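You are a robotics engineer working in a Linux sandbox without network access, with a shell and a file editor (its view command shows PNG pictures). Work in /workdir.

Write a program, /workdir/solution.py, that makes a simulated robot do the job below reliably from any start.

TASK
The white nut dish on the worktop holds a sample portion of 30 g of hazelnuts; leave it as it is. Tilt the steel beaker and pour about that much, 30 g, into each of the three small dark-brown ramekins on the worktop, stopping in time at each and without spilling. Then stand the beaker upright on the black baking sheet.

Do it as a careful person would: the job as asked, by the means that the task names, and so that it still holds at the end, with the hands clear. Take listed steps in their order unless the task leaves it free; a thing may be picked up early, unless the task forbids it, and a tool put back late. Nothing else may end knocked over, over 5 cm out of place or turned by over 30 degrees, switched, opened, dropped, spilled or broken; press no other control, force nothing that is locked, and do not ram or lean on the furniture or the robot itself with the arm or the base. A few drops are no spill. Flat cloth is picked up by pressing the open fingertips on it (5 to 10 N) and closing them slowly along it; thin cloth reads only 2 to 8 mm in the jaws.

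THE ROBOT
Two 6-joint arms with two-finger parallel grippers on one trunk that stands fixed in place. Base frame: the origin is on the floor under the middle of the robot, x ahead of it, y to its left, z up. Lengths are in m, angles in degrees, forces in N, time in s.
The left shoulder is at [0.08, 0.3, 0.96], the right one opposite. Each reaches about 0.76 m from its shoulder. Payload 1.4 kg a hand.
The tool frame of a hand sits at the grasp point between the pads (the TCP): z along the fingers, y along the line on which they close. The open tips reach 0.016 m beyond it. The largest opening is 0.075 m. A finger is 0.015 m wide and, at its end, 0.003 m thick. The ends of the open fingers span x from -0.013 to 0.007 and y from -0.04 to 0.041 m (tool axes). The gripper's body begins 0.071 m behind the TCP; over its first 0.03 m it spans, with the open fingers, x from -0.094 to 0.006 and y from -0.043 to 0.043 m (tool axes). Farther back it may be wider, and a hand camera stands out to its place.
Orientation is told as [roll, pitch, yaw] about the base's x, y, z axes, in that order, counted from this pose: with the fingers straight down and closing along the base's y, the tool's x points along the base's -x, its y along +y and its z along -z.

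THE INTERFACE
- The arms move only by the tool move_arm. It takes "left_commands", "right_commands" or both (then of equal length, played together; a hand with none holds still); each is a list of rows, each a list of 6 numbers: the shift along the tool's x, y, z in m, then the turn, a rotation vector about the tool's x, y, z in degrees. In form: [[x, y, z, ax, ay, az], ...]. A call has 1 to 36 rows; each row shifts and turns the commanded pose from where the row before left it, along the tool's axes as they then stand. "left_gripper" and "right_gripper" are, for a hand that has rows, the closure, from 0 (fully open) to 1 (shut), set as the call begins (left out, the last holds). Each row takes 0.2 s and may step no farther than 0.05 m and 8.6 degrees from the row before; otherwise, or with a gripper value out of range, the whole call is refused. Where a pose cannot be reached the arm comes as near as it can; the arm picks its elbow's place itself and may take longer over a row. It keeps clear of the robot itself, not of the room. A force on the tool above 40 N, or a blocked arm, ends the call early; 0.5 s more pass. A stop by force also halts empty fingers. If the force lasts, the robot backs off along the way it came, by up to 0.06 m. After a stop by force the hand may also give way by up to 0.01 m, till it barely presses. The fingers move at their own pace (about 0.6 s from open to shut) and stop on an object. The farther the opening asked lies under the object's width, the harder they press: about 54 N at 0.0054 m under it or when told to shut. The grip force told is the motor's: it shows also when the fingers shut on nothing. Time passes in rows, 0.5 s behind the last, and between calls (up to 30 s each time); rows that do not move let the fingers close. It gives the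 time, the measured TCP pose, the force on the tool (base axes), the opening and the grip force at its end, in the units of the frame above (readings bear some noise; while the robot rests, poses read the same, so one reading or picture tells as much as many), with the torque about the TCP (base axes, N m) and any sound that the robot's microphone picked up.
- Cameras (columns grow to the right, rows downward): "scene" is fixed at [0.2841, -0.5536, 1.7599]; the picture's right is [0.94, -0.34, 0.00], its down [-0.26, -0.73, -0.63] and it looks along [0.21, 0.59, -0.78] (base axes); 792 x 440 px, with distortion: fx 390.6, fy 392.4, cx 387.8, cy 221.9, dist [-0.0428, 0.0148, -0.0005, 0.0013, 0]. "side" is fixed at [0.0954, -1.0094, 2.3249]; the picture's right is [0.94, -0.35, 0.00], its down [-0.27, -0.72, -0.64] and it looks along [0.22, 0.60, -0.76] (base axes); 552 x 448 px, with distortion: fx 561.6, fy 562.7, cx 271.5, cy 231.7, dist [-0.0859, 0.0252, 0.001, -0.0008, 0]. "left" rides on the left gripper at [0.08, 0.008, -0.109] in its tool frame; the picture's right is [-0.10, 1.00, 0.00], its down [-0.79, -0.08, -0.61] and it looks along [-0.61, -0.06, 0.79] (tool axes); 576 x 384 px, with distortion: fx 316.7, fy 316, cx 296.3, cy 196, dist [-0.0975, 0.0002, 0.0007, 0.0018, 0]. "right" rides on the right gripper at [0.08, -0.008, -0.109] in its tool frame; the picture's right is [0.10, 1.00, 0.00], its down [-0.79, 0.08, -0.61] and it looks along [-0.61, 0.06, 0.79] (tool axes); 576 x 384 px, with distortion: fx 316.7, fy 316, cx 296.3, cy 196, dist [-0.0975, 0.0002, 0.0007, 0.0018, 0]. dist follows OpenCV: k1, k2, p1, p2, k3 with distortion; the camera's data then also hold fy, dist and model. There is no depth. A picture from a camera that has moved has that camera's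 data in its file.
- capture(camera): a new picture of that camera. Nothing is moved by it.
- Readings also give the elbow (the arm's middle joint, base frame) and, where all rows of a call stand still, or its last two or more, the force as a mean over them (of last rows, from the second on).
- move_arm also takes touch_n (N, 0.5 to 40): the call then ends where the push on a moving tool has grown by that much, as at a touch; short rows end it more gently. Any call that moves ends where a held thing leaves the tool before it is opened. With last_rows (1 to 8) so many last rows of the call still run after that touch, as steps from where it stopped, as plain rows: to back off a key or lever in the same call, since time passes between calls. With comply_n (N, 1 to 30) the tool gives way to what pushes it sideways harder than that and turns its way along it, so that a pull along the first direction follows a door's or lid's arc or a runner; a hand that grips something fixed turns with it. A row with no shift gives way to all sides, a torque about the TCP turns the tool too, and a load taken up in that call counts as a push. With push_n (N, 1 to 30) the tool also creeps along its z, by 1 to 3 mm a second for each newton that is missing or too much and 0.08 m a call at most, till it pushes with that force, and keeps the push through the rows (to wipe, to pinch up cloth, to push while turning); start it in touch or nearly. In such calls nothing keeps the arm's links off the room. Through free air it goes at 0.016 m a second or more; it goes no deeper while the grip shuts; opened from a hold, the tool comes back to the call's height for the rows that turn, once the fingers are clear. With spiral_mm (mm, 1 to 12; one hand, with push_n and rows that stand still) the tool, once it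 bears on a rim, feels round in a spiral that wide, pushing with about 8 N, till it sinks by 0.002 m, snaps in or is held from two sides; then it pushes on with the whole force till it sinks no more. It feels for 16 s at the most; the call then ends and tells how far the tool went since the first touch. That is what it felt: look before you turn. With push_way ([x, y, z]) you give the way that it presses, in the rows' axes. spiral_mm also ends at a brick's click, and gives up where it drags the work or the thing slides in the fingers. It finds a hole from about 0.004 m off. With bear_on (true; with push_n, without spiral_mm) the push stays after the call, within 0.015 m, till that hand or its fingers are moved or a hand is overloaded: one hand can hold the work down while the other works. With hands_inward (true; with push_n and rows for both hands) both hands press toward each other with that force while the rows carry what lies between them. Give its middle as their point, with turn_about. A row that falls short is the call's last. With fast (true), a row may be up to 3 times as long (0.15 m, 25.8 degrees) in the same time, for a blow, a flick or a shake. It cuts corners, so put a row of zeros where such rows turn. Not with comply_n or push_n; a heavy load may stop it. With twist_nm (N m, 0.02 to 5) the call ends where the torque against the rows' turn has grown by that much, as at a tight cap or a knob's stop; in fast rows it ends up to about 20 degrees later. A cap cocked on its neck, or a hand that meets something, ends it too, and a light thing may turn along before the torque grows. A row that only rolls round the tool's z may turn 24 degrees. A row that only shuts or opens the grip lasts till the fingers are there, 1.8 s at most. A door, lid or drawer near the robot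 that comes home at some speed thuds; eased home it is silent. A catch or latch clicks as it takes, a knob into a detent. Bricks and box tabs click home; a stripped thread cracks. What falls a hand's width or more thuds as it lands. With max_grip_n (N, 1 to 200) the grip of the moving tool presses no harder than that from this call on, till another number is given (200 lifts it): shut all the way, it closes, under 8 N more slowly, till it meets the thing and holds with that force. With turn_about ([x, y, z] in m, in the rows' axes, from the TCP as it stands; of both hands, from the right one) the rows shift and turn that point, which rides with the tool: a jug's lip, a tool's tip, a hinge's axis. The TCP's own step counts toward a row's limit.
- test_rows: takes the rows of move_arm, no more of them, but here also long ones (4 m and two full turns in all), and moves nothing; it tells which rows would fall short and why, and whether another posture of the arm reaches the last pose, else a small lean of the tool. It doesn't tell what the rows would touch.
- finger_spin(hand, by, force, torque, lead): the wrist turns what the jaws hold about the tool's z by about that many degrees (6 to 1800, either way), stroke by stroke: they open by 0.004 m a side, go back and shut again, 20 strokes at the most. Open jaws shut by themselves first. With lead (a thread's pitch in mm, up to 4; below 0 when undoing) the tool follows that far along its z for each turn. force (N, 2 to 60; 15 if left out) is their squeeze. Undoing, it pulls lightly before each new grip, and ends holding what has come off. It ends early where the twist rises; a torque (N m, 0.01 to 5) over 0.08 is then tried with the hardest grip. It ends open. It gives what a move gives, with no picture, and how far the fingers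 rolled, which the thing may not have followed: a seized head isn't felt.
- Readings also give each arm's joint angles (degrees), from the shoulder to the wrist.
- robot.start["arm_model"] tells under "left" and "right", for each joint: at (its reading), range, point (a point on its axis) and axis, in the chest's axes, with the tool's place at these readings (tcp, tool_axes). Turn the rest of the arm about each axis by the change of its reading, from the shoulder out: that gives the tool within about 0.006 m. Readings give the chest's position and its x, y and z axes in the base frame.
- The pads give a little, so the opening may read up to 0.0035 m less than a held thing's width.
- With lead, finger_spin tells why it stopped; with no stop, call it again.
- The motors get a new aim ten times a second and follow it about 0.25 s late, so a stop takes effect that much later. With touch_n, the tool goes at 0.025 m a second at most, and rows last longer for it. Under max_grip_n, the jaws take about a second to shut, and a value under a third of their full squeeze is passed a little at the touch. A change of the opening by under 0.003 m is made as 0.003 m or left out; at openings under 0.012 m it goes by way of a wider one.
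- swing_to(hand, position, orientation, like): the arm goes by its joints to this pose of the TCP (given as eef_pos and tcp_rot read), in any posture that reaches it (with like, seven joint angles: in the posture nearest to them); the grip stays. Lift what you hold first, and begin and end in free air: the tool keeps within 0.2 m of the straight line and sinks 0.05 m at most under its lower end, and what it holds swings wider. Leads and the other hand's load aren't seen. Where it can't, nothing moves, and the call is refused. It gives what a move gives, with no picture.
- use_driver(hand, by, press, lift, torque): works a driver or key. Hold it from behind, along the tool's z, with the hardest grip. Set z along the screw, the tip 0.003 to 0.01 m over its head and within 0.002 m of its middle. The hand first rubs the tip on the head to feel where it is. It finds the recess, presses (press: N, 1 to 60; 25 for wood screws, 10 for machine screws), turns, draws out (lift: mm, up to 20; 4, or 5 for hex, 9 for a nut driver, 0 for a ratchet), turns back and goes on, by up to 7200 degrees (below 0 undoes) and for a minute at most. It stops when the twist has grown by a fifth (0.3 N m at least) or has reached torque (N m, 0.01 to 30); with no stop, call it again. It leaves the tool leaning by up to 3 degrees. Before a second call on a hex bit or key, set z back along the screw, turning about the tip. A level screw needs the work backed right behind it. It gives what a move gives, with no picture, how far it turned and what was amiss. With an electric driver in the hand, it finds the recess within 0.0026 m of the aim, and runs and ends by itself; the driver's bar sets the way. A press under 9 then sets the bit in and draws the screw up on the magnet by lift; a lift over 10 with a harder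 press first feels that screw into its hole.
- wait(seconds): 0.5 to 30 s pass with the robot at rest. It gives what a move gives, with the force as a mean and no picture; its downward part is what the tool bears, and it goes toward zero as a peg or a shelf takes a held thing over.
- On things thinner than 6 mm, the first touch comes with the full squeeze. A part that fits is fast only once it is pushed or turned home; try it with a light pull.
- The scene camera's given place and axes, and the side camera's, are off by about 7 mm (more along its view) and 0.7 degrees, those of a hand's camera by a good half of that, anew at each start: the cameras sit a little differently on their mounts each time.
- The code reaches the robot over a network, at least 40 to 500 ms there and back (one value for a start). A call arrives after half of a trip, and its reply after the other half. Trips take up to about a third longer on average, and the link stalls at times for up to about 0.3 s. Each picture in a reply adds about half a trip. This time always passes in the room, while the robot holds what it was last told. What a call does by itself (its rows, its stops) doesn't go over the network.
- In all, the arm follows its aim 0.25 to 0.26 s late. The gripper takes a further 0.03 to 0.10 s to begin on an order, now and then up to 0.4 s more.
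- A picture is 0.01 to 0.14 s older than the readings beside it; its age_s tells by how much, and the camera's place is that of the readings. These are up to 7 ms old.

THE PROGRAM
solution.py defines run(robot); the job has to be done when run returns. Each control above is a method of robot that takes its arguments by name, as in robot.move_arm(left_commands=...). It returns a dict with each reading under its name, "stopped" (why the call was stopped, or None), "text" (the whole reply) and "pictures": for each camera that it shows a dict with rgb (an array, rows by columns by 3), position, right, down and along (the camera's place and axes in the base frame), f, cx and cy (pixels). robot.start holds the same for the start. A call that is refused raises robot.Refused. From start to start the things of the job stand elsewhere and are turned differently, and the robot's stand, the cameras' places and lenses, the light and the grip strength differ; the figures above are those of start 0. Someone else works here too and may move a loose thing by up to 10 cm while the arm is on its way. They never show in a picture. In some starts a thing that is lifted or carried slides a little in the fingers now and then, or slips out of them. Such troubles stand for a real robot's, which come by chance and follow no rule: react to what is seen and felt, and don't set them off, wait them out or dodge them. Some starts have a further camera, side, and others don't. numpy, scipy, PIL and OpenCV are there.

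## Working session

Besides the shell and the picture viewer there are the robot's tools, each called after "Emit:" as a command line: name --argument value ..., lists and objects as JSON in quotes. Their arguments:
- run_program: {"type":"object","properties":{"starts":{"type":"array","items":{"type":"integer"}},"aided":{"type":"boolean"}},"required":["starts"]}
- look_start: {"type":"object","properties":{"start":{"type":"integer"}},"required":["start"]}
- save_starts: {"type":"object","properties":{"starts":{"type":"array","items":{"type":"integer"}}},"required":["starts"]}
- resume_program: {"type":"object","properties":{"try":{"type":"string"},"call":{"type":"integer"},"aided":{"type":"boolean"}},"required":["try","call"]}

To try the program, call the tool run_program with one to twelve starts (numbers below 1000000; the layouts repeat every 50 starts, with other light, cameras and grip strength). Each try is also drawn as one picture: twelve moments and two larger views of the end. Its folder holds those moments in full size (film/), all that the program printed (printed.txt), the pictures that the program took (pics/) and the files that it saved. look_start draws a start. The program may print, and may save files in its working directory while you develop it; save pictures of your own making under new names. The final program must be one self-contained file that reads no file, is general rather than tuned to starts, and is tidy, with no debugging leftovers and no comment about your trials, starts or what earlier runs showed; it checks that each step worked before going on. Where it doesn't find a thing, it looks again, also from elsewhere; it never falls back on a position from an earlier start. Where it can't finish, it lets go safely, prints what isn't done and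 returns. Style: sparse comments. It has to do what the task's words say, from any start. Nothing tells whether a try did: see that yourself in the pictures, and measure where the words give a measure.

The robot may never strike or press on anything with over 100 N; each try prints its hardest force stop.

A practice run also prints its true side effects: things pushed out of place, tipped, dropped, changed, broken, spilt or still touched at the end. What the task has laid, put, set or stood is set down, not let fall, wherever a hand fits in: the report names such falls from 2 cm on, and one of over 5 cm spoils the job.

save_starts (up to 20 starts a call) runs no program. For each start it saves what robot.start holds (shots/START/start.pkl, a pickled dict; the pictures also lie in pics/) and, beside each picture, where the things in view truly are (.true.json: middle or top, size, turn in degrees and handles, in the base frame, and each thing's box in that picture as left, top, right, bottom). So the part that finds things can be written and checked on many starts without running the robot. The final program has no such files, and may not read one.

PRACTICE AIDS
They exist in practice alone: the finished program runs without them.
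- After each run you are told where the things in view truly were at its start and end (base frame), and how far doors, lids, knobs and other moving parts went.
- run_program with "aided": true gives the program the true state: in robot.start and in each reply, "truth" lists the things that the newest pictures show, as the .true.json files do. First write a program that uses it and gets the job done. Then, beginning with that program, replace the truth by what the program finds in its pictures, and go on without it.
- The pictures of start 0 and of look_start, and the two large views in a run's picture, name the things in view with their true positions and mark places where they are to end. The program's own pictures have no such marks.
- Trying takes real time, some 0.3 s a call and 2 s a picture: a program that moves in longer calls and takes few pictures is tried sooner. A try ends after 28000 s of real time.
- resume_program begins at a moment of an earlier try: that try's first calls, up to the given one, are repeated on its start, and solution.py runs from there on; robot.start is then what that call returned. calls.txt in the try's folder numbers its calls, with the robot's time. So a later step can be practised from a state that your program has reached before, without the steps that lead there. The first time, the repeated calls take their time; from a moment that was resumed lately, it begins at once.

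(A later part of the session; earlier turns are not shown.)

```bash
cd /workdir; cat src/f_job.py; cat src/c_pic.py src/d_side.py src/d_heap.py
```

```text
FIRST_TILT, LAST_TILT = 83.0, 122.0


class Job:
    """Keeps the places of the things as the fixed cameras have them; shift leads to the working hand's places."""

    def __init__(self, robot):
        self.robot = robot
        self.left, self.right = self.hands = Hand(robot, 'left'), Hand(robot, 'right')
        self.ramekins = self.beaker = self.sheet = None
        self.shift, self.confirmed = np.zeros(2), False
        self.grams, self.too_far, self.hand_overs, self.on_sheet = np.zeros(3), set(), 0, False
        self.tilt, self.pourer, self.pouring_grip = FIRST_TILT, None, None

    @property
    def holder(self):
        return next((hand for hand in self.hands if hand.grip), None)

    @property
    def unfilled(self):
        return [k for k in range(3) if self.grams[k] < ENOUGH]

    @property
    def obstacles(self):
        return self.ramekins + self.shift, Sheet(self.sheet.middle + self.shift, self.sheet.yaw)

    def look_around(self, beaker_within=np.inf):
        pictures = [Picture(self.robot.capture(camera=name)['pictures'][name])
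                    for name in ('scene', 'side') if name in self.robot.start['pictures']]
        views = [(self.left, 0.15), (self.right, -0.2), (self.left, 0.0), (self.right, -0.05)]
        while True:
            ramekins, beaker, sheet = survey(pictures)
            self.sheet = sheet or self.sheet
            if beaker is not None and (self.beaker is None or not self.holder and distance(beaker, self.beaker) < beaker_within):
                self.beaker = beaker
            if self.ramekins is None and len(ramekins) >= 3:
                self.ramekins = np.array(ramekins[:3])
            elif self.ramekins is not None and ramekins:
                moves = np.minimum(distance(self.ramekins[:, None], np.array(ramekins)), 0.125)
                for old, new in zip(*linear_sum_assignment(moves)):
                    if moves[old, new] < 0.125:
                        self.ramekins[old] = ramekins[new]
            if self.ramekins is not None and self.beaker is not None and self.sheet:
                return
            if not views:
                raise Hopeless('the beaker, the three ramekins and the sheet were not all found')
            hand, along = views.pop(0)
            pictures.append(hand.overview(along))

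    def sighted(self, seen, known):
        if distance(seen, known + self.shift) > (0.09 if self.confirmed else 0.04):
            raise Trouble('something has been moved')
        self.shift, self.confirmed = seen[:2] - known, False

    def rim_of(self, hand, k):
        return at_height(self.ramekins[k] + self.shift, TOP + RAMEKIN_HEIGHT + hand.rise)

    def reaches(self, hand, k):
        return hand is self.left or (k not in self.too_far and can_fill(hand.hand, self.rim_of(hand, k)))

    @property
    def wanted(self):
        return self.right if all(self.reaches(self.right, k) for k in self.unfilled) else self.left

    def put(self, hand, spot, heading, **options):
        self.beaker = spot[:2] - self.shift
        mouth = hand.put(spot, heading, **options)
        self.beaker = mouth[:2] - self.shift
        return mouth

    def stand_back(self, hand):
        hand.park()
        self.look_around(beaker_within=0.06)

    def take(self):
        """Picks the beaker up with the hand that needs it, or with the other where that one gets at it better.

        A beaker that is too far off for a firm grip is drawn nearer instead."""
        def awkwardness(hand):
            grip, _, room = choose_grip(hand.hand, at_height(self.beaker + self.shift, TOP + BEAKER_HEIGHT), *self.obstacles)
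            return (max(grip.stretch, 0.3) + 30 * max(AMPLE_ROOM - room, 0) + 0.15 * hand.misses
                    - (0.07 + 0.35 * self.hand_overs) * (hand is self.wanted))

        hand = min(self.hands, key=awkwardness)
        mouth = hand.see_beaker(self.beaker + self.shift)
        self.sighted(mouth, self.beaker)
        grip, heading, _ = choose_grip(hand.hand, mouth, *self.obstacles)
        hand.misses += 1
        mouth = hand.grasp(mouth, heading, grip)
        hand.misses = 0
        if hand.grip.stretch > FIRM_STRETCH:
            spot = nearer_spot(mouth, heading, *self.obstacles)
            hand.draw(mouth, spot, heading)
            self.beaker = spot[:2] - self.shift
            return self.stand_back(hand)
        hand.lift(mouth, heading)
        if not hand.holds_well():
            self.put(hand, mouth, heading, hover=0.03)
            self.stand_back(hand)
        elif hand is self.wanted:
            self.hand_overs = 0

    def hand_over(self, hand, taker):
        height = TOP + BEAKER_HEIGHT + hand.rise
        place = relay_spot(hand.hand, hand.grip, taker.hand, height, *self.obstacles)
        if place is None:
            spot = at_height(self.beaker + self.shift, height)
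            place = spot, approach(hand.hand, hand.grip, spot, *self.obstacles)[0]
        self.hand_overs += 1
        self.put(hand, *place)
        self.stand_back(hand)

    def fill(self, hand, k):
        """Shakes nuts in, a few at a time, till there is a portion or the grip needs renewing."""
        rim = hand.see_ramekin(self.rim_of(hand, k))
        self.sighted(rim.place, self.ramekins[k])
        if hand is self.right and not can_fill(hand.hand, rim.place):
            self.too_far.add(k)
            return
        self.grams[k] = max(self.grams[k] - 1, hand.portion(rim))
        self.tilt = max(self.tilt - (1 if hand.grip is self.pouring_grip else 5 if hand is self.pourer else 8), FIRST_TILT)
        self.pourer, self.pouring_grip, chosen_at = hand, hand.grip, -np.inf
        while self.grams[k] < ENOUGH and hand.holds_well():
            if self.tilt > chosen_at + 10:
                (stance, room), chosen_at = pouring_stance(hand.hand, hand.grip, rim.place, self.tilt), self.tilt
            if self.tilt > LAST_TILT or room < -6:
                raise Hopeless('no more nuts come out of the beaker')
            hand.shake(rim.place, stance, self.tilt)
            rim = hand.see_ramekin(rim.place, arrived=True)
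            self.sighted(rim.place, self.ramekins[k])
            before = self.grams[k]
            self.grams[k] = max(before - 1, hand.portion(rim))
            if self.grams[k] - before < 2:
                self.tilt += 2 if before < 8 else 1.5 if before < 16 else 1

    def finish(self, hand):
        sheet = hand.see_sheet(self.sheet.middle + self.shift)
        if sheet is None:
            raise Trouble('the baking sheet is not where it was seen')
        self.sheet = Sheet(sheet.middle - self.shift, sheet.yaw)
        place = sheet_spot(hand.hand, hand.grip, sheet, TOP + BEAKER_HEIGHT + hand.rise, self.obstacles[0])
        if place is None:
            raise Trouble('the baking sheet is out of reach')
        mouth = self.put(hand, *place)
        self.on_sheet = (hand.see_sheet(sheet.middle) or sheet).gap(mouth) < -BEAKER_FOOT
        hand.park()

    def step(self):
        hand = self.holder
        if hand is None:
            return self.take()
        near = [k for k in self.unfilled if self.reaches(hand, k)]
        if near and (hand.holds_well(0.6) or hand.holds_well() and hand.grip is not self.pouring_grip):
            self.fill(hand, max(near, key=lambda k: (self.grams[k], distance(self.ramekins[k], arm_base(hand.hand)))))
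        elif not self.unfilled and hand is self.right:
            self.finish(hand)
        else:
            self.hand_over(hand, self.wanted)

    def recover(self):
        for hand in self.hands:
            if not hand.parked:
                hand.recover()
        self.look_around()
        self.confirmed = True

    def do(self):
        for hand in self.hands:
            hand.go(PARKED + 15 * hand.aside)
            hand.parked = True
        self.look_around()
        action, progress, idle = self.step, 0.0, 0
        while not self.on_sheet:
            try:
                action()
                action = self.step
            except Trouble as trouble:
                print(f'Looking again: {trouble}.')
                action = self.recover
            progress, idle = (self.grams.sum(), 0) if self.grams.sum() > progress + 4 else (progress, idle + 1)
            if idle > 30:
                raise Hopeless('the job makes no headway')

    def give_up(self):
        """Stands the beaker on the sheet, or else anywhere free, and takes the hands away."""
        for action in (lambda hand: hand.parked or hand.recover(),
                       lambda hand: hand.grip and hand is self.right and self.finish(hand),
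                       lambda hand: hand.grip and self.hand_over(hand, hand), Hand.park):
            for hand in self.hands:
                try:
                    action(hand)
                except (Trouble, self.robot.Refused) as trouble:
                    print(f'While letting go: {trouble}.')


def run(robot):
    job = Job(robot)
    try:
        job.do()
    except (Trouble, Hopeless, robot.Refused) as trouble:
        print(f'Giving up: {trouble}.')
        job.give_up()
    print('Estimated portions:', ', '.join(f'{grams:.0f} g' for grams in job.grams))
    if job.unfilled:
        print(f'Not done: {len(job.unfilled)} of the ramekins lack their portion.')
    if not job.on_sheet:
        print('Not done: the beaker is not known to stand on the baking sheet.')


# Seeing.

class Picture:
    def __init__(self, data):
        self.rgb = np.asarray(data['rgb'], np.float32)
        self.eye = np.array(data['position'], float)
        self.axes = np.array([data['right'], data['down'], data['along']], float)
        self.focal = np.array([data['f'], data.get('fy', data['f'])])
        self.middle = np.array([data['cx'], data['cy']])
        self.dist = data.get('dist', [0] * 5)

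    def project(self, points):
        seen = (np.asarray(points) - self.eye) @ self.axes.T
        depth = np.maximum(seen[..., 2], 1e-3)
        x, y = seen[..., 0] / depth, seen[..., 1] / depth
        k1, k2, p1, p2, k3 = self.dist
        r2 = x * x + y * y
        gain = 1 + r2 * (k1 + r2 * (k2 + r2 * k3))
        bent = np.stack([x * gain + 2 * p1 * x * y + p2 * (r2 + 2 * x * x),
                         y * gain + p1 * (r2 + 2 * y * y) + 2 * p2 * x * y], -1)
        return np.where(r2[..., None] < 2.2, bent * self.focal + self.middle, -1e3)

    def sample(self, points, image=None):
        """Colours at a 2-D array of points; NaN outside the picture."""
        pixels = self.project(points).astype(np.float32)
        return cv2.remap(self.rgb if image is None else image, pixels, None, cv2.INTER_LINEAR,
                         borderValue=(np.nan,) * 3)


def grid(xs, ys, z):
    x, y = np.meshgrid(xs, ys, indexing='ij')
    return np.stack([x, y, np.full_like(x, z)], -1)


def outline(eye, mouth, axis):
    """Points on the beaker's two sides and on the near parts of its lip and foot, for any number of poses."""
    mouth, axis = mouth[..., None, :], axis[..., None, :]
    depths, bends = np.linspace(0.004, 0.11, 36)[:, None], np.linspace(-1.1, 1.1, 27)[:, None]
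    ray = eye - mouth - ((eye - mouth) * axis).sum(-1, keepdims=True) * axis
    toward, across, radii = unit(ray), np.cross(axis, unit(ray)), beaker_radius(depths)
    sine = np.minimum(radii / np.linalg.norm(ray, axis=-1, keepdims=True), 1)
    line, half = mouth - depths * axis + radii * sine * toward, radii * np.sqrt(1 - sine ** 2) * across
    arc = np.cos(bends) * toward + np.sin(bends) * across
    return line - half, line + half, mouth + BEAKER_MOUTH * arc, mouth - BEAKER_HEIGHT * axis + BEAKER_FOOT * arc


def fit_beaker(picture, mouth, axis, spread, gripper):
    """The mouth and axis that best explain the beaker's outline, and a score up to 1.

    The spread is how far they may be from those given: three shifts (toward the camera, across, along the axis)
    and two leans (toward, across)."""
    shade = cv2.GaussianBlur(np.log(picture.rgb + 12), (0, 0), 0.9)
    sides = np.tanh(np.abs(cv2.Sobel(shade, cv2.CV_32F, 1, 0)).mean(-1) / 0.25)
    rise = cv2.Sobel(cv2.blur(np.log(picture.rgb.mean(-1) + 20), (5, 1)), cv2.CV_32F, 0, 1)
    ends = np.tanh(np.abs(cv2.GaussianBlur(rise, (0, 0), 1) - cv2.GaussianBlur(rise, (0, 0), 4)) / 0.2)
    ends[cv2.dilate(gripper.astype(np.uint8), np.ones((7, 15), np.uint8)) > 0] = 0.3
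    across = unit(np.cross(axis, picture.eye - mouth))
    frame = np.array([np.cross(across, axis), across, axis])

    def poses(guesses):
        axes = unit(axis + guesses[..., 3:] @ frame[:2])
        return mouth + guesses[..., :3] @ frame + 0.04 * (axes - axis), axes

    dice, best = np.random.default_rng(0), np.zeros((1, 5))
    for narrowing, blur in ((1, 2.5), (0.4, 1.5), (0.2, 1), (0.1, 0.6), (0.04, 0.6)):
        guesses = (best + dice.normal(size=(6000 // len(best), len(best), 5)) * spread * narrowing).reshape(-1, 5)
        parts = np.stack([np.nan_to_num(picture.sample(points, cv2.GaussianBlur(edges, (0, 0), blur)), nan=0.3).mean(1)
                          for points, edges in zip(outline(picture.eye, *poses(guesses)), (sides, sides, ends, ends))], 1)
        order = np.argsort(0.02 * ((guesses / spread) ** 2).sum(1) - parts @ [1, 1, 0.8, 0.6])
        best = guesses[order[:40]]
    mouth, axis = poses(best[0])
    left, right = outline(picture.eye, mouth, axis)[:2]
    bands = picture.sample(np.linspace(left, right, 9)[2:-2, 3:], ends)
    return mouth, axis, parts[order[0], :3].mean() - np.nan_to_num(bands - 0.15).mean()


def gripper_mask(pictures):
    """The pixels that are dark in all these pictures of a hand camera."""
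    return np.max([p.rgb.mean(-1) / np.percentile(p.rgb, 70) for p in pictures], 0) < 0.42


def fingertip_offset(picture, gripper, position, axes):
    """How far along the tool's y the picture shows the open fingertips from where they should be."""
    shifts, ups = np.arange(-0.012, 0.012, 0.00025), np.arange(-0.02, 0.02, 0.0005)
    tips = []
    for side in (-1, 1):
        x, y = np.meshgrid(ups, side * 0.039 + shifts, indexing='ij')
        dark = picture.sample(position + np.stack([x, y, 0 * x + 0.016], -1) @ axes.T, gripper.astype(np.float32)) > 0.5
        rows = np.flatnonzero(dark.any(1))
        if len(rows) < 10 or rows[-1] == len(ups) - 1:
            return 0.0
        tips.append(shifts[np.nonzero(dark[rows[-1] - 5:rows[-1] + 1])[1]].mean())
    return np.mean(tips) if abs(tips[0] - tips[1]) < 0.011 else 0.0


def bowl_view(rim):
    """The ramekin as seen straight on, in units of the worktop's colour."""
    ray = unit(rim.place - rim.picture.eye)
    right = unit(np.cross(ray, UP))
    u, v = np.meshgrid(np.linspace(-1, 1, 177), np.linspace(-1, 1, 177))
    angles = np.arctan2(-v, u) + np.arctan2(right[1], right[0])
    radii = np.hypot(u, v) * (rim.shape[0] + rim.shape[3] * np.cos(2 * angles) + rim.shape[4] * np.sin(2 * angles))
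    points = rim.middle + radii[..., None] * np.stack([np.cos(angles), np.sin(angles), 0 * u], -1)
    return rim.picture.sample(points) / worktop_colour(rim.picture, rim.place)


def grams_in(rim):
    """The grams of nuts in a ramekin, as a small convolutional network counts them."""
    def cells(count):
        return np.meshgrid(*[(np.arange(count) + 0.5) * 2 / count - 1] * 2)

    view = cv2.resize(np.nan_to_num(bowl_view(rim), nan=0.1).astype(np.float32), (64, 64), interpolation=cv2.INTER_AREA)
    x = np.log((view + 0.03) / 0.15) @ [[0.4, 1, 0], [0.4, -1, 0.7], [0.2, 0, -0.7]] * (np.hypot(*cells(64)) < 0.94)[..., None]
    elevation = np.degrees(np.arcsin(unit(rim.picture.eye - rim.place)[2]))
    weights = np.frombuffer(base64.b85decode(''.join(NET_WEIGHTS.split())), np.int8) / 127
    for number, (size, stride, gap, outputs, scale) in enumerate(NET_LAYERS):
        if number == 3:
            x = np.dstack([x, *cells(16), np.full((16, 16), elevation / 10 - 5)])
        reach = gap * (size - 1) + 1
        x = np.pad(x, [((reach - stride) // 2,) * 2] * 2 + [(0, 0)])
        patches = np.lib.stride_tricks.sliding_window_view(x, (reach, reach), (0, 1))[::stride, ::stride, :, ::gap, ::gap]
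        kernel, bias, weights = np.split(weights, [patches[0, 0].size * outputs, (patches[0, 0].size + 1) * outputs])
        y = scale * (patches.reshape(*patches.shape[:2], -1) @ kernel.reshape(-1, outputs) + bias)
        x = np.maximum(y, 0.1 * y)
    return max(float(y.sum()), 0.0)
```

```bash
cd /workdir; cat src/d_far.py src/d_disc.py; cat dev/hook.py dev/w1.py; cat dev/loose.py; cat dev/clear.py
```

```text
class Sheet:
    def __init__(self, middle, yaw):
        self.middle, self.yaw = np.array(middle[:2], float), yaw

    def gap(self, points):
        """How far points lie outside the sheet's outline; negative inside."""
        over = np.abs((np.asarray(points)[..., :2] - self.middle) @ turn(2, self.yaw)[:2, :2]) - np.array(SHEET_SIZE) / 2
        return np.linalg.norm(np.maximum(over, 0), axis=-1) + np.minimum(over.max(-1), 0)


def find_sheet(picture, place, span, hidden=None):
    """The black rectangle that fits best within a span of the place: its score (up to 1), and the sheet."""
    _, dark, red = np.moveaxis(tones(picture, place), -1, 0)
    black = np.clip((dark - 0.6) / 0.6, 0, 1) * np.clip(2 - np.abs(red) / 0.2, 0, 1)
    if hidden is not None:
        black[hidden] = np.nan
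    offsets = np.arange(-span - 0.18, span + 0.18, 0.005)
    cells = grid(place[0] + offsets, place[1] + offsets, place[2] + SHEET_HEIGHT / 2)
    layer = np.nan_to_num(picture.sample(cells, black) - 0.5)
    away = np.linalg.norm(cells[..., :2] - place[:2], axis=-1)
    around, yaws, scores = grid(*[np.arange(-36, 37) * 0.005] * 2, 0), np.arange(0, 180, 5), []
    for yaw in yaws:
        gap = Sheet((0, 0), yaw).gap(around)
        inside, outside = gap < -0.003, (gap > 0.003) & (gap < 0.03)
        scores.append(cv2.filter2D(layer, -1, inside / inside.sum() - outside / outside.sum()))
    scores = np.where(away < span, scores, -1)
    k, i, j = np.unravel_index((scores - 0.04 * away / span).argmax(), scores.shape)
    return scores[k, i, j], Sheet(cells[i, j], yaws[k])


def body_score(picture, mouth):
    """From -1 to 1: whether a smooth body with two straight sides stands under this mouth."""
    ray = unit(mouth - picture.eye)
    depths, shares = np.linspace(0.025, 0.115, 31)[:, None, None], np.linspace(-1.5, 1.5, 46)[:, None]
    across = unit(np.cross(ray, UP)) * shares * beaker_radius(depths)
    shade = np.log(picture.sample(mouth - depths * UP + across).mean(-1) + 12)
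    shade = shade[np.isfinite(shade).all(1)]
    if len(shade) < 16:
        return 0.5
    sides = np.abs(np.median(shade[:, 2:] - shade[:, :-2], 0))
    bands = np.abs((shade[14:, 15:31] - shade[12:-2, 15:31]).mean(1)).max()
    return np.tanh(np.sqrt(sides[3:11].max() * sides[-11:-3].max()) / 0.08) - np.tanh(bands / 0.25)


def round_things(picture):
    """Lists of (score, place) for what may be a ramekin and for what may be the beaker's mouth."""
    layers = tones(picture, WORK_AREA)
    xs, ys = WORK_AREA[0] + np.arange(-0.3, 0.33, 0.003), WORK_AREA[1] + np.arange(-0.55, 0.5, 0.003)
    found = []
    for height, radii, darkness, redness in ((RAMEKIN_HEIGHT, (0.041, 0.044, 0.047), (1.3, 2.3), (0.27, 0.65)),
                                             (BEAKER_HEIGHT, (0.031, 0.034), (1.5, 3.0), (0.0, 0.8))):
        cells = grid(xs, ys, TOP + height)
        seen = picture.sample(cells, layers)
        _, dark, red = np.moveaxis(cv2.blur(np.nan_to_num(seen), (13, 13)), -1, 0)
        scores = np.max([disc_scores(seen[..., 0], radius / 0.003) for radius in radii], 0)
        scores -= 0.3 * np.abs(dark - np.clip(dark, *darkness)) + 1.2 * np.abs(red - np.clip(red, *redness))
        found.append([])
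        for _ in range(6):
            best = np.unravel_index(scores.argmax(), scores.shape)
            found[-1].append((scores[best], cells[best]))
            scores[np.linalg.norm(cells - cells[best], axis=-1) < 0.07] = -1
    return found[0], [(score + 0.3 * (body_score(picture, place) - 0.5), place) for score, place in found[1]]


def merge(candidates, least, most):
    """The best-supported places among (score, place, weight) from several cameras."""
    left, found = sorted(candidates, key=lambda c: -c[0]), []
    while left:
        near = [c for c in left if distance(c[1], left[0][1]) < 0.065]
        left = [c for c in left if distance(c[1], near[0][1]) >= 0.065]
        score = near[0][0] + sum(max(c[0] - 0.35, 0) for c in near[1:])
        if score > least:
            found.append((score, np.average([c[1][:2] for c in near], 0, [c[2] * max(c[0], 0.1) ** 4 for c in near])))
    return [place for _, place in sorted(found, key=lambda f: -f[0])[:most]]


def survey(pictures):
    """Where these pictures show the ramekins, the beaker and the sheet; None for what they do not show."""
    bowls, mouths, sheets = [], [], []
    for picture in pictures:
        weight = np.linalg.norm(picture.eye - WORK_AREA) ** -2
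        ramekins, beakers = round_things(picture)
        score, mouth = max(beakers, key=lambda c: c[0])
        if score > 0.78:
            way = unit(mouth - picture.eye)
            ramekins = [c for c in ramekins if np.linalg.norm(np.cross(c[1] - mouth, way)) > 0.025]
        bowls += [(*c, weight) for c in ramekins]
        mouths += [(*c, weight) for c in beakers]
        sheets.append(find_sheet(picture, WORK_AREA, 0.55))
    ramekins = merge(bowls, 0.48, 5)
    beakers = [b for b in merge(mouths, 0.66, 3) if all(distance(b, r) > 0.06 for r in ramekins[:3])]
    score, sheet = max(sheets, key=lambda s: s[0])
    return ramekins, beakers[0] if beakers else None, sheet if score > 0.64 else None


def worktop_colour(picture, place, span=0.15):
    offsets = np.linspace(-span, span, 60)
    colours = picture.sample(grid(place[0] + offsets, place[1] + offsets, TOP)).reshape(-1, 3)
    colours = colours[np.isfinite(colours[:, 0])]
    if len(colours) < 50:
        return np.median(picture.rgb, (0, 1))
    return np.median(colours[colours[:, 1] > 0.5 * np.percentile(colours[:, 1], 80)], 0)


def tones(picture, place):
    """An image of three layers: dark-or-brown (0 to 1), and darkness and redness against the worktop."""
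    ratio = np.log((picture.rgb / worktop_colour(picture, place) + 0.05) / 1.05).astype(np.float32)
    dark, red = -ratio.mean(-1), cv2.GaussianBlur(ratio[..., 0] - ratio[..., 1:].mean(-1), (0, 0), 0.7)
    return np.dstack([np.tanh(np.maximum(dark - 0.15, 0) + np.maximum(red, 0) / 0.4), dark, red])


def disc_scores(layer, radius):
    """For each cell, how fully the layer falls off at this radius (in cells) around it."""
    pad = int(radius) + 6
    padded = np.pad(layer, pad, constant_values=np.nan)

    def ring(distance, angle):
        i, j = pad + int(round(distance * np.cos(angle))), pad + int(round(distance * np.sin(angle)))
        return padded[i:i + layer.shape[0], j:j + layer.shape[1]]

    return np.mean([np.nan_to_num(ring(radius - 1.7, a) - np.minimum(ring(radius + 1, a), ring(radius + 2, a)))
                    for a in np.arange(36) * np.pi / 18], 0)


class Rim:
    """A level rim as one picture shows it: an ellipse in the plane where it was sought."""
    ANGLES = np.arange(72) * np.pi / 36
    WAYS = np.stack([np.cos(ANGLES), np.sin(ANGLES), 0 * ANGLES], 1)
    TERMS = np.stack([ANGLES * 0 + 1, np.cos(ANGLES), np.sin(ANGLES), np.cos(2 * ANGLES), np.sin(2 * ANGLES)], 1)

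    def __init__(self, picture, layers, middle, size, radius):
        self.picture, self.middle = picture, np.array(middle, float)
        self.shape = np.array([size, 0, 0, 0, 0])
        for spread in (0.07, 0.015):
            self.fit(layers, spread * size)
        ray = self.middle - picture.eye
        heading = 2 * np.arctan2(ray[1], ray[0])
        across = self.shape[0] - self.shape[3] * np.cos(heading) - self.shape[4] * np.sin(heading)
        self.place = picture.eye + ray * radius / across

    def fit(self, layers, spread):
        radii = self.shape[0] * np.arange(0.6, 1.4, 0.005)
        seen = self.picture.sample(self.middle + radii[:, None] * self.WAYS[:, None], layers)
        fall = np.nan_to_num(np.roll(seen, 4, 1) - np.roll(seen, -4, 1))
        edge = np.clip(fall[..., 0] / 0.4, 0, 1) + 0.5 * np.clip(fall[..., 1] / 0.6 - 0.2, 0, 1)
        edge[:, :4] = edge[:, -4:] = 0

        def cells(shapes):
            return np.clip(np.rint((shapes @ self.TERMS.T - radii[0]) / (radii[1] - radii[0])), 6, 153).astype(int)

        dice, rows = np.random.default_rng(0), np.arange(72)
        for narrowing in (1, 0.5, 0.25):
            shapes = self.shape + dice.normal(size=(6000, 5)) * spread * narrowing * [1, 1, 1, 0.5, 0.5]
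            soft = cv2.GaussianBlur(edge, (0, 1), 1 + 3 * narrowing)
            self.shape = shapes[soft[rows, cells(shapes)].sum(1).argmax()]
        window = cells(self.shape)[:, None] + np.arange(-6, 7)
        weights = edge[rows[:, None], window] ** 2 + 1e-6
        found, clear = (weights * radii[window]).sum(1) / weights.sum(1), np.minimum(weights.max(1), 1)
        self.shape = least_squares(lambda s: np.r_[(self.TERMS @ s - found) * clear, 0.3 * s[3:]], self.shape,
                                   loss='cauchy', f_scale=0.0005, x_scale=0.001).x
        self.quality = np.mean((clear > 0.25) & (np.abs(self.TERMS @ self.shape - found) < 0.0012))
        self.middle[:2] += self.shape[1:3]
        self.shape[1:3] = 0


def find_rim(picture, place, radius, plausible=lambda rim: True, span=0.13):
    """The dark round opening near a place, for a camera whose own place is only roughly known."""
    layers = tones(picture, place)
    offsets = np.arange(-span, span, 0.002)
    cells = grid(place[0] + offsets, place[1] + offsets, place[2])
    layer = picture.sample(cells, layers)[..., 0]
    sizes = radius * np.arange(0.82, 1.27, 0.05)
    scores = np.array([disc_scores(layer, size / 0.002) for size in sizes]) - 2 * distance(cells, place)
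    for _ in range(4):
        k, i, j = np.unravel_index(scores.argmax(), scores.shape)
        rim = Rim(picture, layers, cells[i, j], sizes[k], radius)
        if rim.quality > 0.55 and abs(rim.place[2] - place[2]) < 0.06 and plausible(rim):
            return rim
        scores[:, distance(cells, cells[i, j]) < 0.02] = -1
    return None


import time, pickle
np.set_printoptions(precision=4, suppress=True, linewidth=170)
show = print
def log(*a):
    with open('log.txt', 'a') as f: show(*a, file=f)
def print(*a):
    log(*a)
    if str(a[0]).startswith(('Giving', 'Not done', 'scatter')): show(*a)
class Spy:
    """dev wrapper: logs calls and saves pictures"""
    def __init__(s, robot):
        s._r = robot; s.start = robot.start; s.Refused = robot.Refused; s.n = 0; s.last = robot.start; s.tag = ''; s.truth = robot.start.get('truth'); s.t0 = time.time(); s.calls = 0; s.extra = None
    def __getattr__(s, k):
        f = getattr(s._r, k)
        def g(**a):
            t = time.time(); r = f(**a); s.calls += 1
            if r.get('truth'): s.truth = r['truth']
            if k == 'capture':
                s.n += 1
                pickle.dump(dict(r, readings={k: v for k, v in s.last.items() if k not in ('pictures', 'text', 'arm_model', 'truth')}, extra=s.extra, call=s.calls, grip=s.__dict__.get('grip')), open('snap_%03d_%s_%s.pkl' % (s.n, a['camera'], s.tag), 'wb'))
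            elif 'clock' in r:
                s.last = r
                odd = [l[:110] for l in r['text'].split('\n') if l and not l.startswith(('left joints allow', 'right joints allow', 'left_', 'right_', 'chest', 'clock', 'truth', 'stops so far'))]
                if (odd and s.calls > 2 and not s.tag.startswith(('grab', 'count'))) or r['stopped']: print('   !!', s.calls, (r['stopped'] or ' / '.join(odd))[:120])
            return r
        return g
def things(robot, name):
    return [t for t in robot.truth if t['name'] == name]
def note(robot, arm, tag):
    print('%-10s call %d t %.0f real %.0f' % (tag, robot.calls, robot.last['clock'], time.time() - robot.t0), 'dq', (arm.measured - arm.q).round(1), 'miss', (1000 * arm.miss()).round(1), 'load %.3f open %.4f' % (arm.load, arm.opening))


real_run = run
BEFORE = AFTER = None
MAXCALLS = 420
def run(robot):
    spy = Spy(robot); state = {}; short = []
    def wrap(cls, name, before=None, after=None):
        f = getattr(cls, name)
        def g(self, *a, **k):
            if before: before(self, *a, **k)
            r = f(self, *a, **k)
            if after: after(self, r, *a, **k)
            return r
        setattr(cls, name, g)
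    def tag(t, extra=None): spy.tag, spy.extra = t, extra
    def mm(v): return str((1000 * np.asarray(v)).round().astype(int).tolist()).replace(' ', '')
    def at(): return 'c%d' % spy.calls
    def gr(h): return 'o%.1f d%.0f sw%.0f' % (1000 * h.opening, 1000 * h.grip.depth, h.grip.swing) if h.grip else 'none'
    def cap(j):
        if spy.calls > MAXCALLS: raise Hopeless('dev cap')
    def ramekin_tag(h, p, arrived=False): tag('%d_%s' % (state['k'], 't%s' % state['tilt'] if arrived else 'first'), p)
    def filled(j, r, h, k): log('fill', k, h.hand[0], at(), ' '.join(state['seq']), gr(h)); short.append('%d:%.0f' % (k, j.grams[k]))
    wrap(Job, '__init__', after=lambda j, r, *a: state.update(job=j, k=9, seq=[]))
    wrap(Job, 'step', cap)
    wrap(Job, 'look_around', lambda j, **k: tag('far'), lambda j, r, **k: log('far', at(), mm(j.ramekins), mm(j.beaker), mm(j.sheet.middle)))
    wrap(Hand, 'see_beaker', lambda h, p: tag('beaker', np.r_[p[:2], TOP + BEAKER_HEIGHT + h.rise]))
    wrap(Hand, 'see_standing', lambda h, m, *a, **k: tag('standing', m))
    wrap(Hand, 'see_sheet', lambda h, p: tag('sheet', np.r_[p[:2], TOP + h.rise]))
    wrap(Hand, 'see_held', lambda h: setattr(spy, 'grip', (h.grip.mouth.copy(), h.grip.axis.copy())))
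    wrap(Hand, 'grasp', after=lambda h, r, m, hd, g: (log('grasp', h.hand, at(), mm(m), mm(r - m), 'stretch %.2f rise %.3f' % (h.grip.stretch, h.rise), gr(h), 'ahead %.0f' % (1000 * np.linalg.norm(np.cross(h.grip.mouth, h.grip.axis)))), short.append(h.hand[0].upper())))
    wrap(Hand, 'lift', lambda h, *a: tag('lift'), lambda h, r, *a: log('lift', at(), 'load %.2f' % h.load, gr(h)))
    wrap(Hand, 'put', lambda h, m, hd, **k: (tag('put'), state.update(g=gr(h))), lambda h, r, m, hd, **k: log('put', h.hand, at(), mm(m), mm(r - m), state['g']))
    wrap(Hand, 'see_ramekin', ramekin_tag)
    wrap(Hand, 'shake', lambda h, rim, st, tilt, *a, **k: state.update(tilt='%g' % tilt, stance=st))
    wrap(Hand, 'portion', after=lambda h, r, rim: state['seq'].append('%s:%.0f' % (state.get('tilt', ''), r) if state.get('tilt') != state.get('shown') else '%.0f' % r) or state.update(shown=state.get('tilt')))
    wrap(Job, 'fill', lambda j, h, k: state.update(k=k, seq=[], tilt=''), filled)
    if BEFORE: BEFORE(spy)
    real_run(spy)
    show(' '.join(short), at(), 't%.0f' % spy.last['clock'], 'real %.0f' % (time.time() - spy.t0))
    if AFTER: AFTER(spy, state['job'])
exec(open('/workdir/dev/lib.py').read())
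import os
ims=[]
for run in [r for p in sys.argv[1:] for r in sorted(glob.glob('/workdir/runs/'+p))]:
    last={}
    for f in sorted(glob.glob(run+'/snap*')):
        m=re.search(r'_(left|right)_(\d)_t',f)
        if m: last[m[2]]=f
    for k,f in sorted(last.items()):
        P=snap(f); e=P.d.get('extra'); 
        if e is None: continue
        p,A=P.pose; fw=unit(A[:,2]*[1,1,0]); u,v=np.meshgrid(np.linspace(-.085,.085,104),np.linspace(.075,-.095,104))
        im=P.sample(np.array(e)-.02*UP+v[...,None]*fw+u[...,None]*np.cross(fw,UP)); im=np.nan_to_num(im/worktop_colour(P,e))[:,:,::-1]
        im=np.ascontiguousarray((np.clip(im/1.3,0,1)**.6*255).astype('u1')); g=P.d.get('grip'); t=''
        if g is not None:
            m,a=g; uu=np.array([-a[2],0,a[0]]); q=m+.015*uu; t='%.0f'%(1000*(-.018+.63*q[2]-q[0]))
        cv2.putText(im,run[-11:].split('/')[-1].replace('_start',':')+P.cam[0],(1,9),0,.33,(0,0,255),1); cv2.putText(im,t,(80,100),0,.4,(0,255,0),1); ims.append(im)
sheet(ims,12)
exec(open('/workdir/dev/lib.py').read())
import os
# camera place relative to the beaker (as seen) against the true ramekins, at each look at a standing beaker
for run in [r for p in sys.argv[1:] for r in sorted(glob.glob('/workdir/runs/'+p))]:
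    T={}; 
    for f in sorted(glob.glob(run+'/snap*')):
        d=pickle.load(open(f,'rb'))
        for t in d.get('truth') or []:
            c=np.array(t['centre'])
            if t['name']=='steel beaker': T['b']=c
            if t['name']=='ramekin':
                R=T.setdefault('r',[]); k=[i for i,x in enumerate(R) if np.linalg.norm(x-c)<.05]
                if k: R[k[0]]=c
                else: R.append(c)
        if 'left_standing' not in f or 'b' not in T: continue
        P=snap(f); p,A=P.pose; m=d['extra']; cam=p+A@[.084,0.008,-.117]; cam=cam-m+T['b']+[0,0,.0625]
        R=np.array(T['r']); k=distance(R,cam).argmin(); v=R[k]-cam; fw=unit(A[:,2]*[1,1,0])
        print(run[-8:],os.path.basename(f)[5:8],'c',d['call'],'ram ahead %.0f left %.0f'%(1000*v@fw,1000*v@np.cross(UP,fw)),'cam z %.0f'%(1000*(cam[2]-TOP)),'to beaker %.0f'%(1000*distance(cam,T['b'])),'head-straight %.0f'%(np.degrees(np.arctan2(fw[1],fw[0]))-bearing('left',m)),'shift',((m-T['b'])[:2]*1000).round())
```

```bash
cd /workdir; cat dev/lib.py | head -60; echo ------; cat dev/p5.py; echo ------; cat dev/lay.py; ls shots | tr '\n' ' '; ls runs | tail -30 | tr '\n' ' '
```

```text
import pickle,glob,sys,re
for _f in ['a_kin','b_arm','c_pic','d_disc','d_far','d_side','d_heap','e_plan','f_zz_weights']: exec(open(f'/workdir/src/{_f}.py').read())
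np.set_printoptions(precision=4,suppress=True,linewidth=170)
def snap(f):
    d=pickle.load(open(f,'rb')); cam=list(d['pictures'])[0]; P=Picture(d['pictures'][cam]); P.d=d; P.cam=cam
    if cam in SIDE:
        s=SIDE[cam]; a=d['readings'][cam+'_joint angles']; P.q=np.array([-s*a[0],a[1],a[3],a[4],s*(a[5]-90),s*a[6]]); P.pose=forward(cam,P.q)[:2]
    return P
def one(run,pat): return snap(glob.glob(f'{run}/snap*{pat}.pkl')[0])
def show(P,g=0.6):
    im=P.rgb[:,:,::-1]*85/P.rgb.mean(); return np.ascontiguousarray((np.clip(im/220,0,1)**g*255).astype('u1'))
def dots(im,P,pts,c=(0,255,0),s=1):
    for p in P.project(np.reshape(pts,(-1,3))): cv2.circle(im,(int(p[0]*s*8+4*(s-1)),int(p[1]*s*8+4*(s-1))),8,c,-1,shift=3)
def sheet(ims,cols,f='/workdir/m.png',scale=1):
    ims=[cv2.resize(i,None,fx=scale,fy=scale,interpolation=cv2.INTER_AREA if scale<1 else cv2.INTER_CUBIC) for i in ims]
    while len(ims)%cols: ims.append(ims[0]*0)
    cv2.imwrite(f,np.vstack([np.hstack(ims[i:i+cols]) for i in range(0,len(ims),cols)]))
------
exec(open('/workdir/dev/lib.py').read()); sys.path.insert(0,'dev'); from lay import load
import time
for s,L in load().items():
    rams=np.array([r['centre'][:2] for r in L['ram']]); S=Sheet(L['sheet'][0]['centre'],L['sheet'][0]['yaw']); m=at_height(L['beaker'][0]['centre'],1.045); t=time.time(); o='%d'%s
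    want='right' if all(can_fill('right',at_height(r,TOP+RAMEKIN_HEIGHT)) for r in rams) else 'left'; a={}
    for h in 'right','left':
        g,hd,room=choose_grip(h,m,rams,S); o+=' %s s%.2f r%.0f'%(h[0],g.stretch,1000*room); a[h]=max(g.stretch,.3)+30*max(AMPLE_ROOM-room,0)-.07*(h==want)
    p=relay_spot('right',Grip(0),'left',1.045,rams,S)
    g,hd,room=choose_grip('left',p[0],rams,S) if p else (Grip(9),0,0)
    print(o,want[0],'->',min(a,key=a.get)[0],'relay s%.2f r%.0f'%(g.stretch,1000*room),end=' | ' if s%2==0 else '\n')
------
import json,pickle,numpy as np,os
def load():
    out={}
    for s in sorted(int(d) for d in os.listdir('/workdir/shots')):
        f=f'/workdir/shots/{s}/start.pkl'
        if not os.path.exists(f): continue
        st=pickle.load(open(f,'rb')); T={}
        for c in st['pictures']:
            for t in json.load(open(f'/workdir/shots/{s}/pics/000_{c}.true.json'))['things']: T[(t['name'],tuple(t['centre']))]=t
        g=lambda n:[t for t in T.values() if t['name']==n]
        hx=[t['handles'][0] for t in T.values() if t['name']=='bowl cupboard drawer']
        out[s]=dict(st=st,beaker=g('steel beaker'),ram=g('ramekin'),sheet=g('small baking sheet'),dish=g('nut dish'),handle=hx,all=list(T.values()))
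    return out
if __name__=='__main__':
    for s,L in load().items():
        d=lambda p,y:np.hypot(p[0]-.06,p[1]-y)
        b=L['beaker'][0]['centre']; sh=L['sheet'][0]
        print(f"{s:2d} cam",np.round(L['st']['pictures']['scene']['position'],2),'B(%.2f,%.2f) R%.2f L%.2f'%(b[0],b[1],d(b,-.3),d(b,.3)),'|',' '.join('(%.2f,%5.2f)R%.2f L%.2f'%(*r['centre'][:2],d(r['centre'],-.3),d(r['centre'],.3)) for r in sorted(L['ram'],key=lambda r:r['centre'][1])),'| S(%.2f,%.2f) %4d'%(*sh['centre'][:2],sh['yaw']),'H',np.round(L['handle'][0][:2],2) if L['handle'] else None)
0 1 10 12 13 14 15 16 17 18 19 2 20 21 22 23 24 25 26 27 28 29 3 30 31 32 33 34 35 36 37 38 39 4 5 6 7 9 022_start81 023_start113 023_start13 023_start18 023_start63 023_start68 023_start81 024_start13 024_start18 024_start63 024_start65 024_start68 024_start81 025_start113 025_start13 025_start15 025_start18 025_start31 025_start55 025_start68 026_start33 026_start34 026_start35 026_start36 027_start1 027_start26 027_start30 027_start33 027_start36 028_start26 
```

View /workdir/start0/pics/000_scene.png

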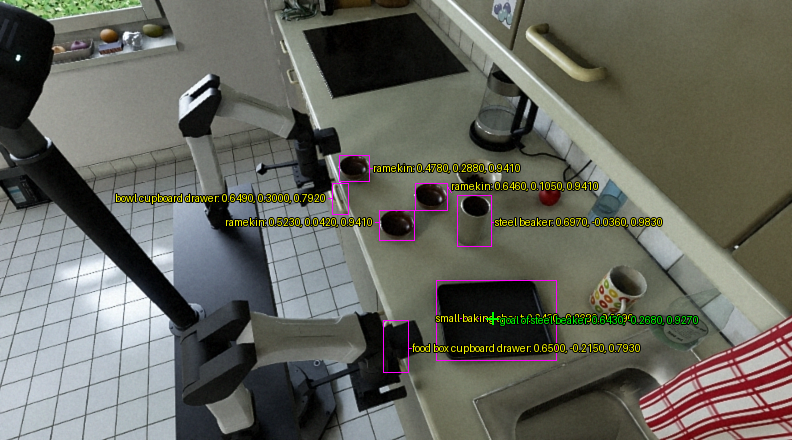

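```bash
cd /workdir; python dev/lay.py | cut -c1-12,32-200; time python dev/p5.py
```

```text
 0 cam [ 0.270,-0.04) R0.69 L0.72 | (0.52, 0.04)R0.58 L0.53 (0.65, 0.10)R0.71 L0.62 (0.48, 0.29)R0.72 L0.42 | S(0.64,-0.27)  164 H [0.42 0.3 ]
 1 cam [ 0.471,-0.10) R0.68 L0.77 | (0.48, 0.07)R0.56 L0.48 (0.67, 0.10)R0.73 L0.65 (0.64, 0.26)R0.81 L0.58 | S(0.61,-0.32)   88 H [0.42 0.3 ]
 2 cam [ 0.172,-0.06) R0.70 L0.75 | (0.51, 0.15)R0.64 L0.47 (0.73, 0.19)R0.83 L0.68 (0.67, 0.32)R0.87 L0.61 | S(0.62,-0.25)  164 H [0.47 0.35]
 3 cam [ 0.358,-0.15) R0.54 L0.69 | (0.47,-0.03)R0.49 L0.52 (0.62, 0.03)R0.65 L0.62 (0.52, 0.20)R0.68 L0.47 | S(0.56,-0.35)   94 H [0.37 0.25]
 4 cam [0.07-0.16) R0.63 L0.77 | (0.43,-0.04)R0.45 L0.50 (0.62, 0.04)R0.65 L0.62 (0.48, 0.16)R0.62 L0.44 | S(0.46,-0.28)  110 H [0.37 0.25]
 5 cam [ 0.277,-0.08) R0.74 L0.80 | (0.52, 0.03)R0.56 L0.53 (0.72, 0.11)R0.78 L0.69 (0.59, 0.24)R0.76 L0.53 | S(0.71,-0.34)  154 H [0.47 0.25]
 6 cam [-0.061,-0.03) R0.61 L0.64 | (0.46, 0.01)R0.51 L0.50 (0.63, 0.12)R0.71 L0.60 (0.43, 0.24)R0.66 L0.37 | S(0.47,-0.28)    0 H [0.37 0.25]
 7 cam [0.24-0.16) R0.59 L0.74 | (0.46,-0.11)R0.44 L0.58 (0.62, 0.03)R0.65 L0.62 (0.47, 0.08)R0.56 L0.47 | S(0.61,-0.39) -153 H [0.37 0.2 ]
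 9 cam [0.250.03) R0.66 L0.64 | (0.51, 0.05)R0.57 L0.52 (0.62, 0.18)R0.74 L0.58 (0.49, 0.23)R0.68 L0.44 | S(0.60,-0.21) -174 H [0.37 0.35]
10 cam [ 0.458,-0.12) R0.55 L0.67 | (0.44, 0.01)R0.49 L0.47 (0.57, 0.05)R0.62 L0.57 (0.45, 0.25)R0.67 L0.39 | S(0.40,-0.31)   85 H [0.32 0.25]
12 cam [ 0.173,-0.11) R0.70 L0.79 | (0.47, 0.01)R0.52 L0.50 (0.67, 0.07)R0.71 L0.65 (0.61, 0.22)R0.76 L0.55 | S(0.55,-0.29)   -4 H [0.42 0.3 ]
13 cam [ 0.580,-0.07) R0.78 L0.83 | (0.53, 0.05)R0.58 L0.53 (0.71, 0.09)R0.76 L0.68 (0.56, 0.21)R0.71 L0.50 | S(0.68,-0.36)   78 H [0.47 0.25]
14 cam [0.12-0.10) R0.62 L0.71 | (0.52,-0.04)R0.53 L0.57 (0.66, 0.01)R0.68 L0.66 (0.51, 0.17)R0.66 L0.47 | S(0.58,-0.30)  -46 H [0.42 0.3 ]
15 cam [0.45-0.02) R0.77 L0.79 | (0.61, 0.07)R0.66 L0.60 (0.73, 0.19)R0.83 L0.68 (0.54, 0.29)R0.76 L0.48 | S(0.61,-0.25)   23 H [0.47 0.35]
16 cam [ 0.158,-0.16) R0.54 L0.69 | (0.52,-0.01)R0.55 L0.56 (0.66, 0.04)R0.69 L0.66 (0.49, 0.21)R0.67 L0.43 | S(0.65,-0.34)  163 H [0.42 0.25]
17 cam [ 0.160,-0.07) R0.58 L0.65 | (0.42, 0.05)R0.50 L0.43 (0.56, 0.14)R0.67 L0.53 (0.41, 0.27)R0.67 L0.35 | S(0.57,-0.30)  140 H [0.32 0.3 ]
18 cam [ 0.475,0.02) R0.76 L0.75 | (0.58, 0.12)R0.67 L0.55 (0.77, 0.18)R0.86 L0.72 (0.59, 0.26)R0.78 L0.54 | S(0.71,-0.20)  167 H [0.52 0.4 ]
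19 cam [ 0.271,-0.11) R0.68 L0.77 | (0.52, 0.02)R0.56 L0.54 (0.66, 0.10)R0.72 L0.63 (0.62, 0.24)R0.78 L0.57 | S(0.65,-0.32)    7 H [0.47 0.25]
20 cam [ 0.464,-0.07) R0.62 L0.68 | (0.46, 0.01)R0.51 L0.49 (0.56, 0.15)R0.67 L0.52 (0.39, 0.17)R0.58 L0.35 | S(0.48,-0.25)    6 H [0.32 0.3 ]
21 cam [0.34-0.14) R0.72 L0.83 | (0.63,-0.01)R0.63 L0.65 (0.66, 0.12)R0.73 L0.62 (0.61, 0.24)R0.77 L0.56 | S(0.53,-0.35)   -6 H [0.42 0.25]
22 cam [0.17-0.07) R0.66 L0.72 | (0.48, 0.09)R0.58 L0.47 (0.62, 0.15)R0.72 L0.58 (0.50, 0.30)R0.74 L0.44 | S(0.61,-0.31) -177 H [0.37 0.3 ]
23 cam [ 0.269,-0.10) R0.66 L0.74 | (0.45,-0.02)R0.48 L0.50 (0.63, 0.04)R0.66 L0.63 (0.47, 0.21)R0.65 L0.42 | S(0.54,-0.35)   53 H [0.37 0.25]
24 cam [ 0.171,-0.12) R0.67 L0.77 | (0.50,-0.04)R0.52 L0.56 (0.62, 0.04)R0.65 L0.62 (0.57, 0.19)R0.70 L0.52 | S(0.50,-0.31) -178 H [0.37 0.25]
25 cam [ 0.253,-0.15) R0.49 L0.65 | (0.48, 0.00)R0.52 L0.52 (0.62, 0.09)R0.68 L0.60 (0.51, 0.24)R0.70 L0.45 | S(0.55,-0.36)   90 H [0.42 0.25]
26 cam [-0.062,0.04) R0.66 L0.62 | (0.49, 0.08)R0.58 L0.49 (0.62, 0.22)R0.77 L0.57 (0.44, 0.27)R0.68 L0.38 | S(0.61,-0.27) -172 H [0.37 0.35]
27 cam [0.13-0.16) R0.54 L0.70 | (0.43,-0.03)R0.46 L0.50 (0.56, 0.11)R0.64 L0.53 (0.43, 0.17)R0.60 L0.40 | S(0.51,-0.34)   -2 H [0.32 0.25]
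28 cam [ 0.560,-0.08) R0.58 L0.66 | (0.47,-0.06)R0.48 L0.55 (0.63, 0.08)R0.69 L0.62 (0.52, 0.12)R0.62 L0.49 | S(0.56,-0.33) -104 H [0.37 0.25]
29 cam [ 0.261,-0.21) R0.56 L0.75 | (0.57,-0.08)R0.55 L0.63 (0.69, 0.06)R0.72 L0.67 (0.56, 0.13)R0.66 L0.53 | S(0.59,-0.41)    2 H [0.42 0.2 ]
30 cam [0.29-0.09) R0.69 L0.77 | (0.49, 0.01)R0.53 L0.52 (0.65, 0.09)R0.71 L0.63 (0.53, 0.16)R0.66 L0.49 | S(0.65,-0.30) -172 H [0.42 0.3 ]
31 cam [ 0.176,-0.00) R0.76 L0.76 | (0.56, 0.08)R0.63 L0.55 (0.71, 0.16)R0.80 L0.66 (0.58, 0.25)R0.76 L0.53 | S(0.66,-0.25)  -52 H [0.52 0.3 ]
32 cam [ 0.465,-0.13) R0.61 L0.73 | (0.50, 0.01)R0.53 L0.53 (0.62, 0.16)R0.72 L0.58 (0.49, 0.22)R0.67 L0.44 | S(0.46,-0.26)    3 H [0.37 0.35]
33 cam [ 0.171,-0.16) R0.66 L0.80 | (0.49,-0.13)R0.47 L0.61 (0.67,-0.04)R0.66 L0.69 (0.50, 0.12)R0.61 L0.47 | S(0.57,-0.35) -159 H [0.42 0.2 ]
34 cam [0.09-0.14) R0.70 L0.81 | (0.47,-0.02)R0.50 L0.53 (0.63, 0.05)R0.66 L0.62 (0.48, 0.16)R0.62 L0.44 | S(0.64,-0.38)   -2 H [0.42 0.25]
35 cam [ 0.572,-0.08) R0.70 L0.76 | (0.51,-0.01)R0.53 L0.55 (0.68, 0.11)R0.74 L0.65 (0.52, 0.21)R0.69 L0.47 | S(0.62,-0.34)  -11 H [0.47 0.25]
36 cam [ 0.072,-0.06) R0.71 L0.76 | (0.55, 0.07)R0.61 L0.54 (0.68, 0.15)R0.77 L0.64 (0.48, 0.27)R0.71 L0.42 | S(0.56,-0.31) -102 H [0.42 0.3 ]
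37 cam [ 0.469,0.00) R0.70 L0.70 | (0.48, 0.06)R0.55 L0.49 (0.61, 0.14)R0.70 L0.57 (0.45, 0.27)R0.69 L0.39 | S(0.54,-0.25)   35 H [0.37 0.35]
38 cam [0.1 -0.10) R0.63 L0.72 | (0.54,-0.03)R0.55 L0.58 (0.61, 0.09)R0.68 L0.59 (0.49, 0.22)R0.68 L0.44 | S(0.51,-0.35)  154 H [0.37 0.25]
39 cam [ 0.160,-0.03) R0.61 L0.63 | (0.48, 0.08)R0.57 L0.48 (0.63, 0.17)R0.73 L0.58 (0.49, 0.26)R0.71 L0.43 | S(0.54,-0.32)   95 H [0.37 0.3 ]
0 r s0.00 r25 l s0.80 r16 r -> r relay s0.00 r25 | 1 r s0.00 r25 l s1.00 r11 l -> r relay s0.00 r25
2 r s0.00 r25 l s0.65 r25 l -> r relay s0.00 r25 | 3 r s0.00 r25 l s0.00 r15 r -> r relay s0.00 r25
4 r s0.00 r13 l s1.10 r14 r -> r relay s0.05 r12 | 5 r s0.50 r25 l s1.45 r-27 l -> r relay s0.00 r25
6 r s0.00 r24 l s0.00 r20 r -> r relay s0.00 r25 | 7 r s0.00 r25 l s0.55 r15 r -> r relay s0.00 r25
9 r s0.00 r23 l s0.00 r7 l -> r relay s0.00 r25
10 r s0.00 r25 l s0.00 r25 r -> r relay s0.00 r25 | 12 r s0.00 r25 l s1.45 r-13 l -> r relay s0.00 r25 | 13 r s1.35 r25 l s1.45 r-49 l -> r relay s0.00 r25
14 r s0.00 r12 l s0.35 r9 r -> r relay s0.00 r25 | 15 r s1.05 r25 l s1.45 r-18 l -> r relay s0.00 r25
16 r s0.00 r25 l s0.00 r25 r -> r relay s0.00 r25 | 17 r s0.00 r25 l s0.00 r25 r -> r relay s0.00 r25
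18 r s0.95 r9 l s0.85 r12 l -> l relay s0.00 r25 | 19 r s0.00 r25 l s1.45 r-4 l -> r relay s0.00 r25
20 r s0.00 r22 l s0.00 r12 r -> r relay s0.00 r25 | 21 r s0.15 r25 l s1.45 r-52 l -> r relay s0.00 r25
22 r s0.00 r25 l s0.25 r8 l -> r relay s0.00 r25 | 23 r s0.00 r25 l s1.10 r6 r -> r relay s0.00 r25
24 r s0.00 r25 l s1.45 r-2 r -> r relay s0.00 r24 | 25 r s0.00 r25 l s0.00 r25 r -> r relay s0.00 r25
26 r s0.00 r25 l s0.00 r13 l -> l relay s0.00 r25 | 27 r s0.00 r25 l s0.10 r10 r -> r relay s0.00 r25
28 r s0.00 r14 l s0.00 r11 r -> r relay s0.00 r15 | 29 r s0.00 r25 l s0.75 r12 r -> r relay s0.10 r25
30 r s0.00 r25 l s1.25 r11 r -> r relay s0.00 r25 | 31 r s0.90 r18 l s1.45 r2 l -> r relay s0.00 r25
32 r s0.00 r17 l s0.50 r9 r -> r relay s0.00 r21 | 33 r s0.00 r14 l s1.45 r-18 r -> r relay s0.10 r11
34 r s0.00 r25 l s1.45 r-32 r -> r relay s0.00 r25 | 35 r s0.00 r25 l s0.95 r9 l -> r relay s0.00 r25
36 r s0.05 r25 l s1.00 r13 l -> r relay s0.00 r25 | 37 r s0.00 r25 l s0.35 r9 r -> r relay s0.00 r25
38 r s0.00 r25 l s1.40 r5 r -> r relay s0.00 r25 | 39 r s0.00 r25 l s0.00 r25 r -> r relay s0.00 r25
real	0m8.251s
user	0m8.201s
sys	0m0.184s
```

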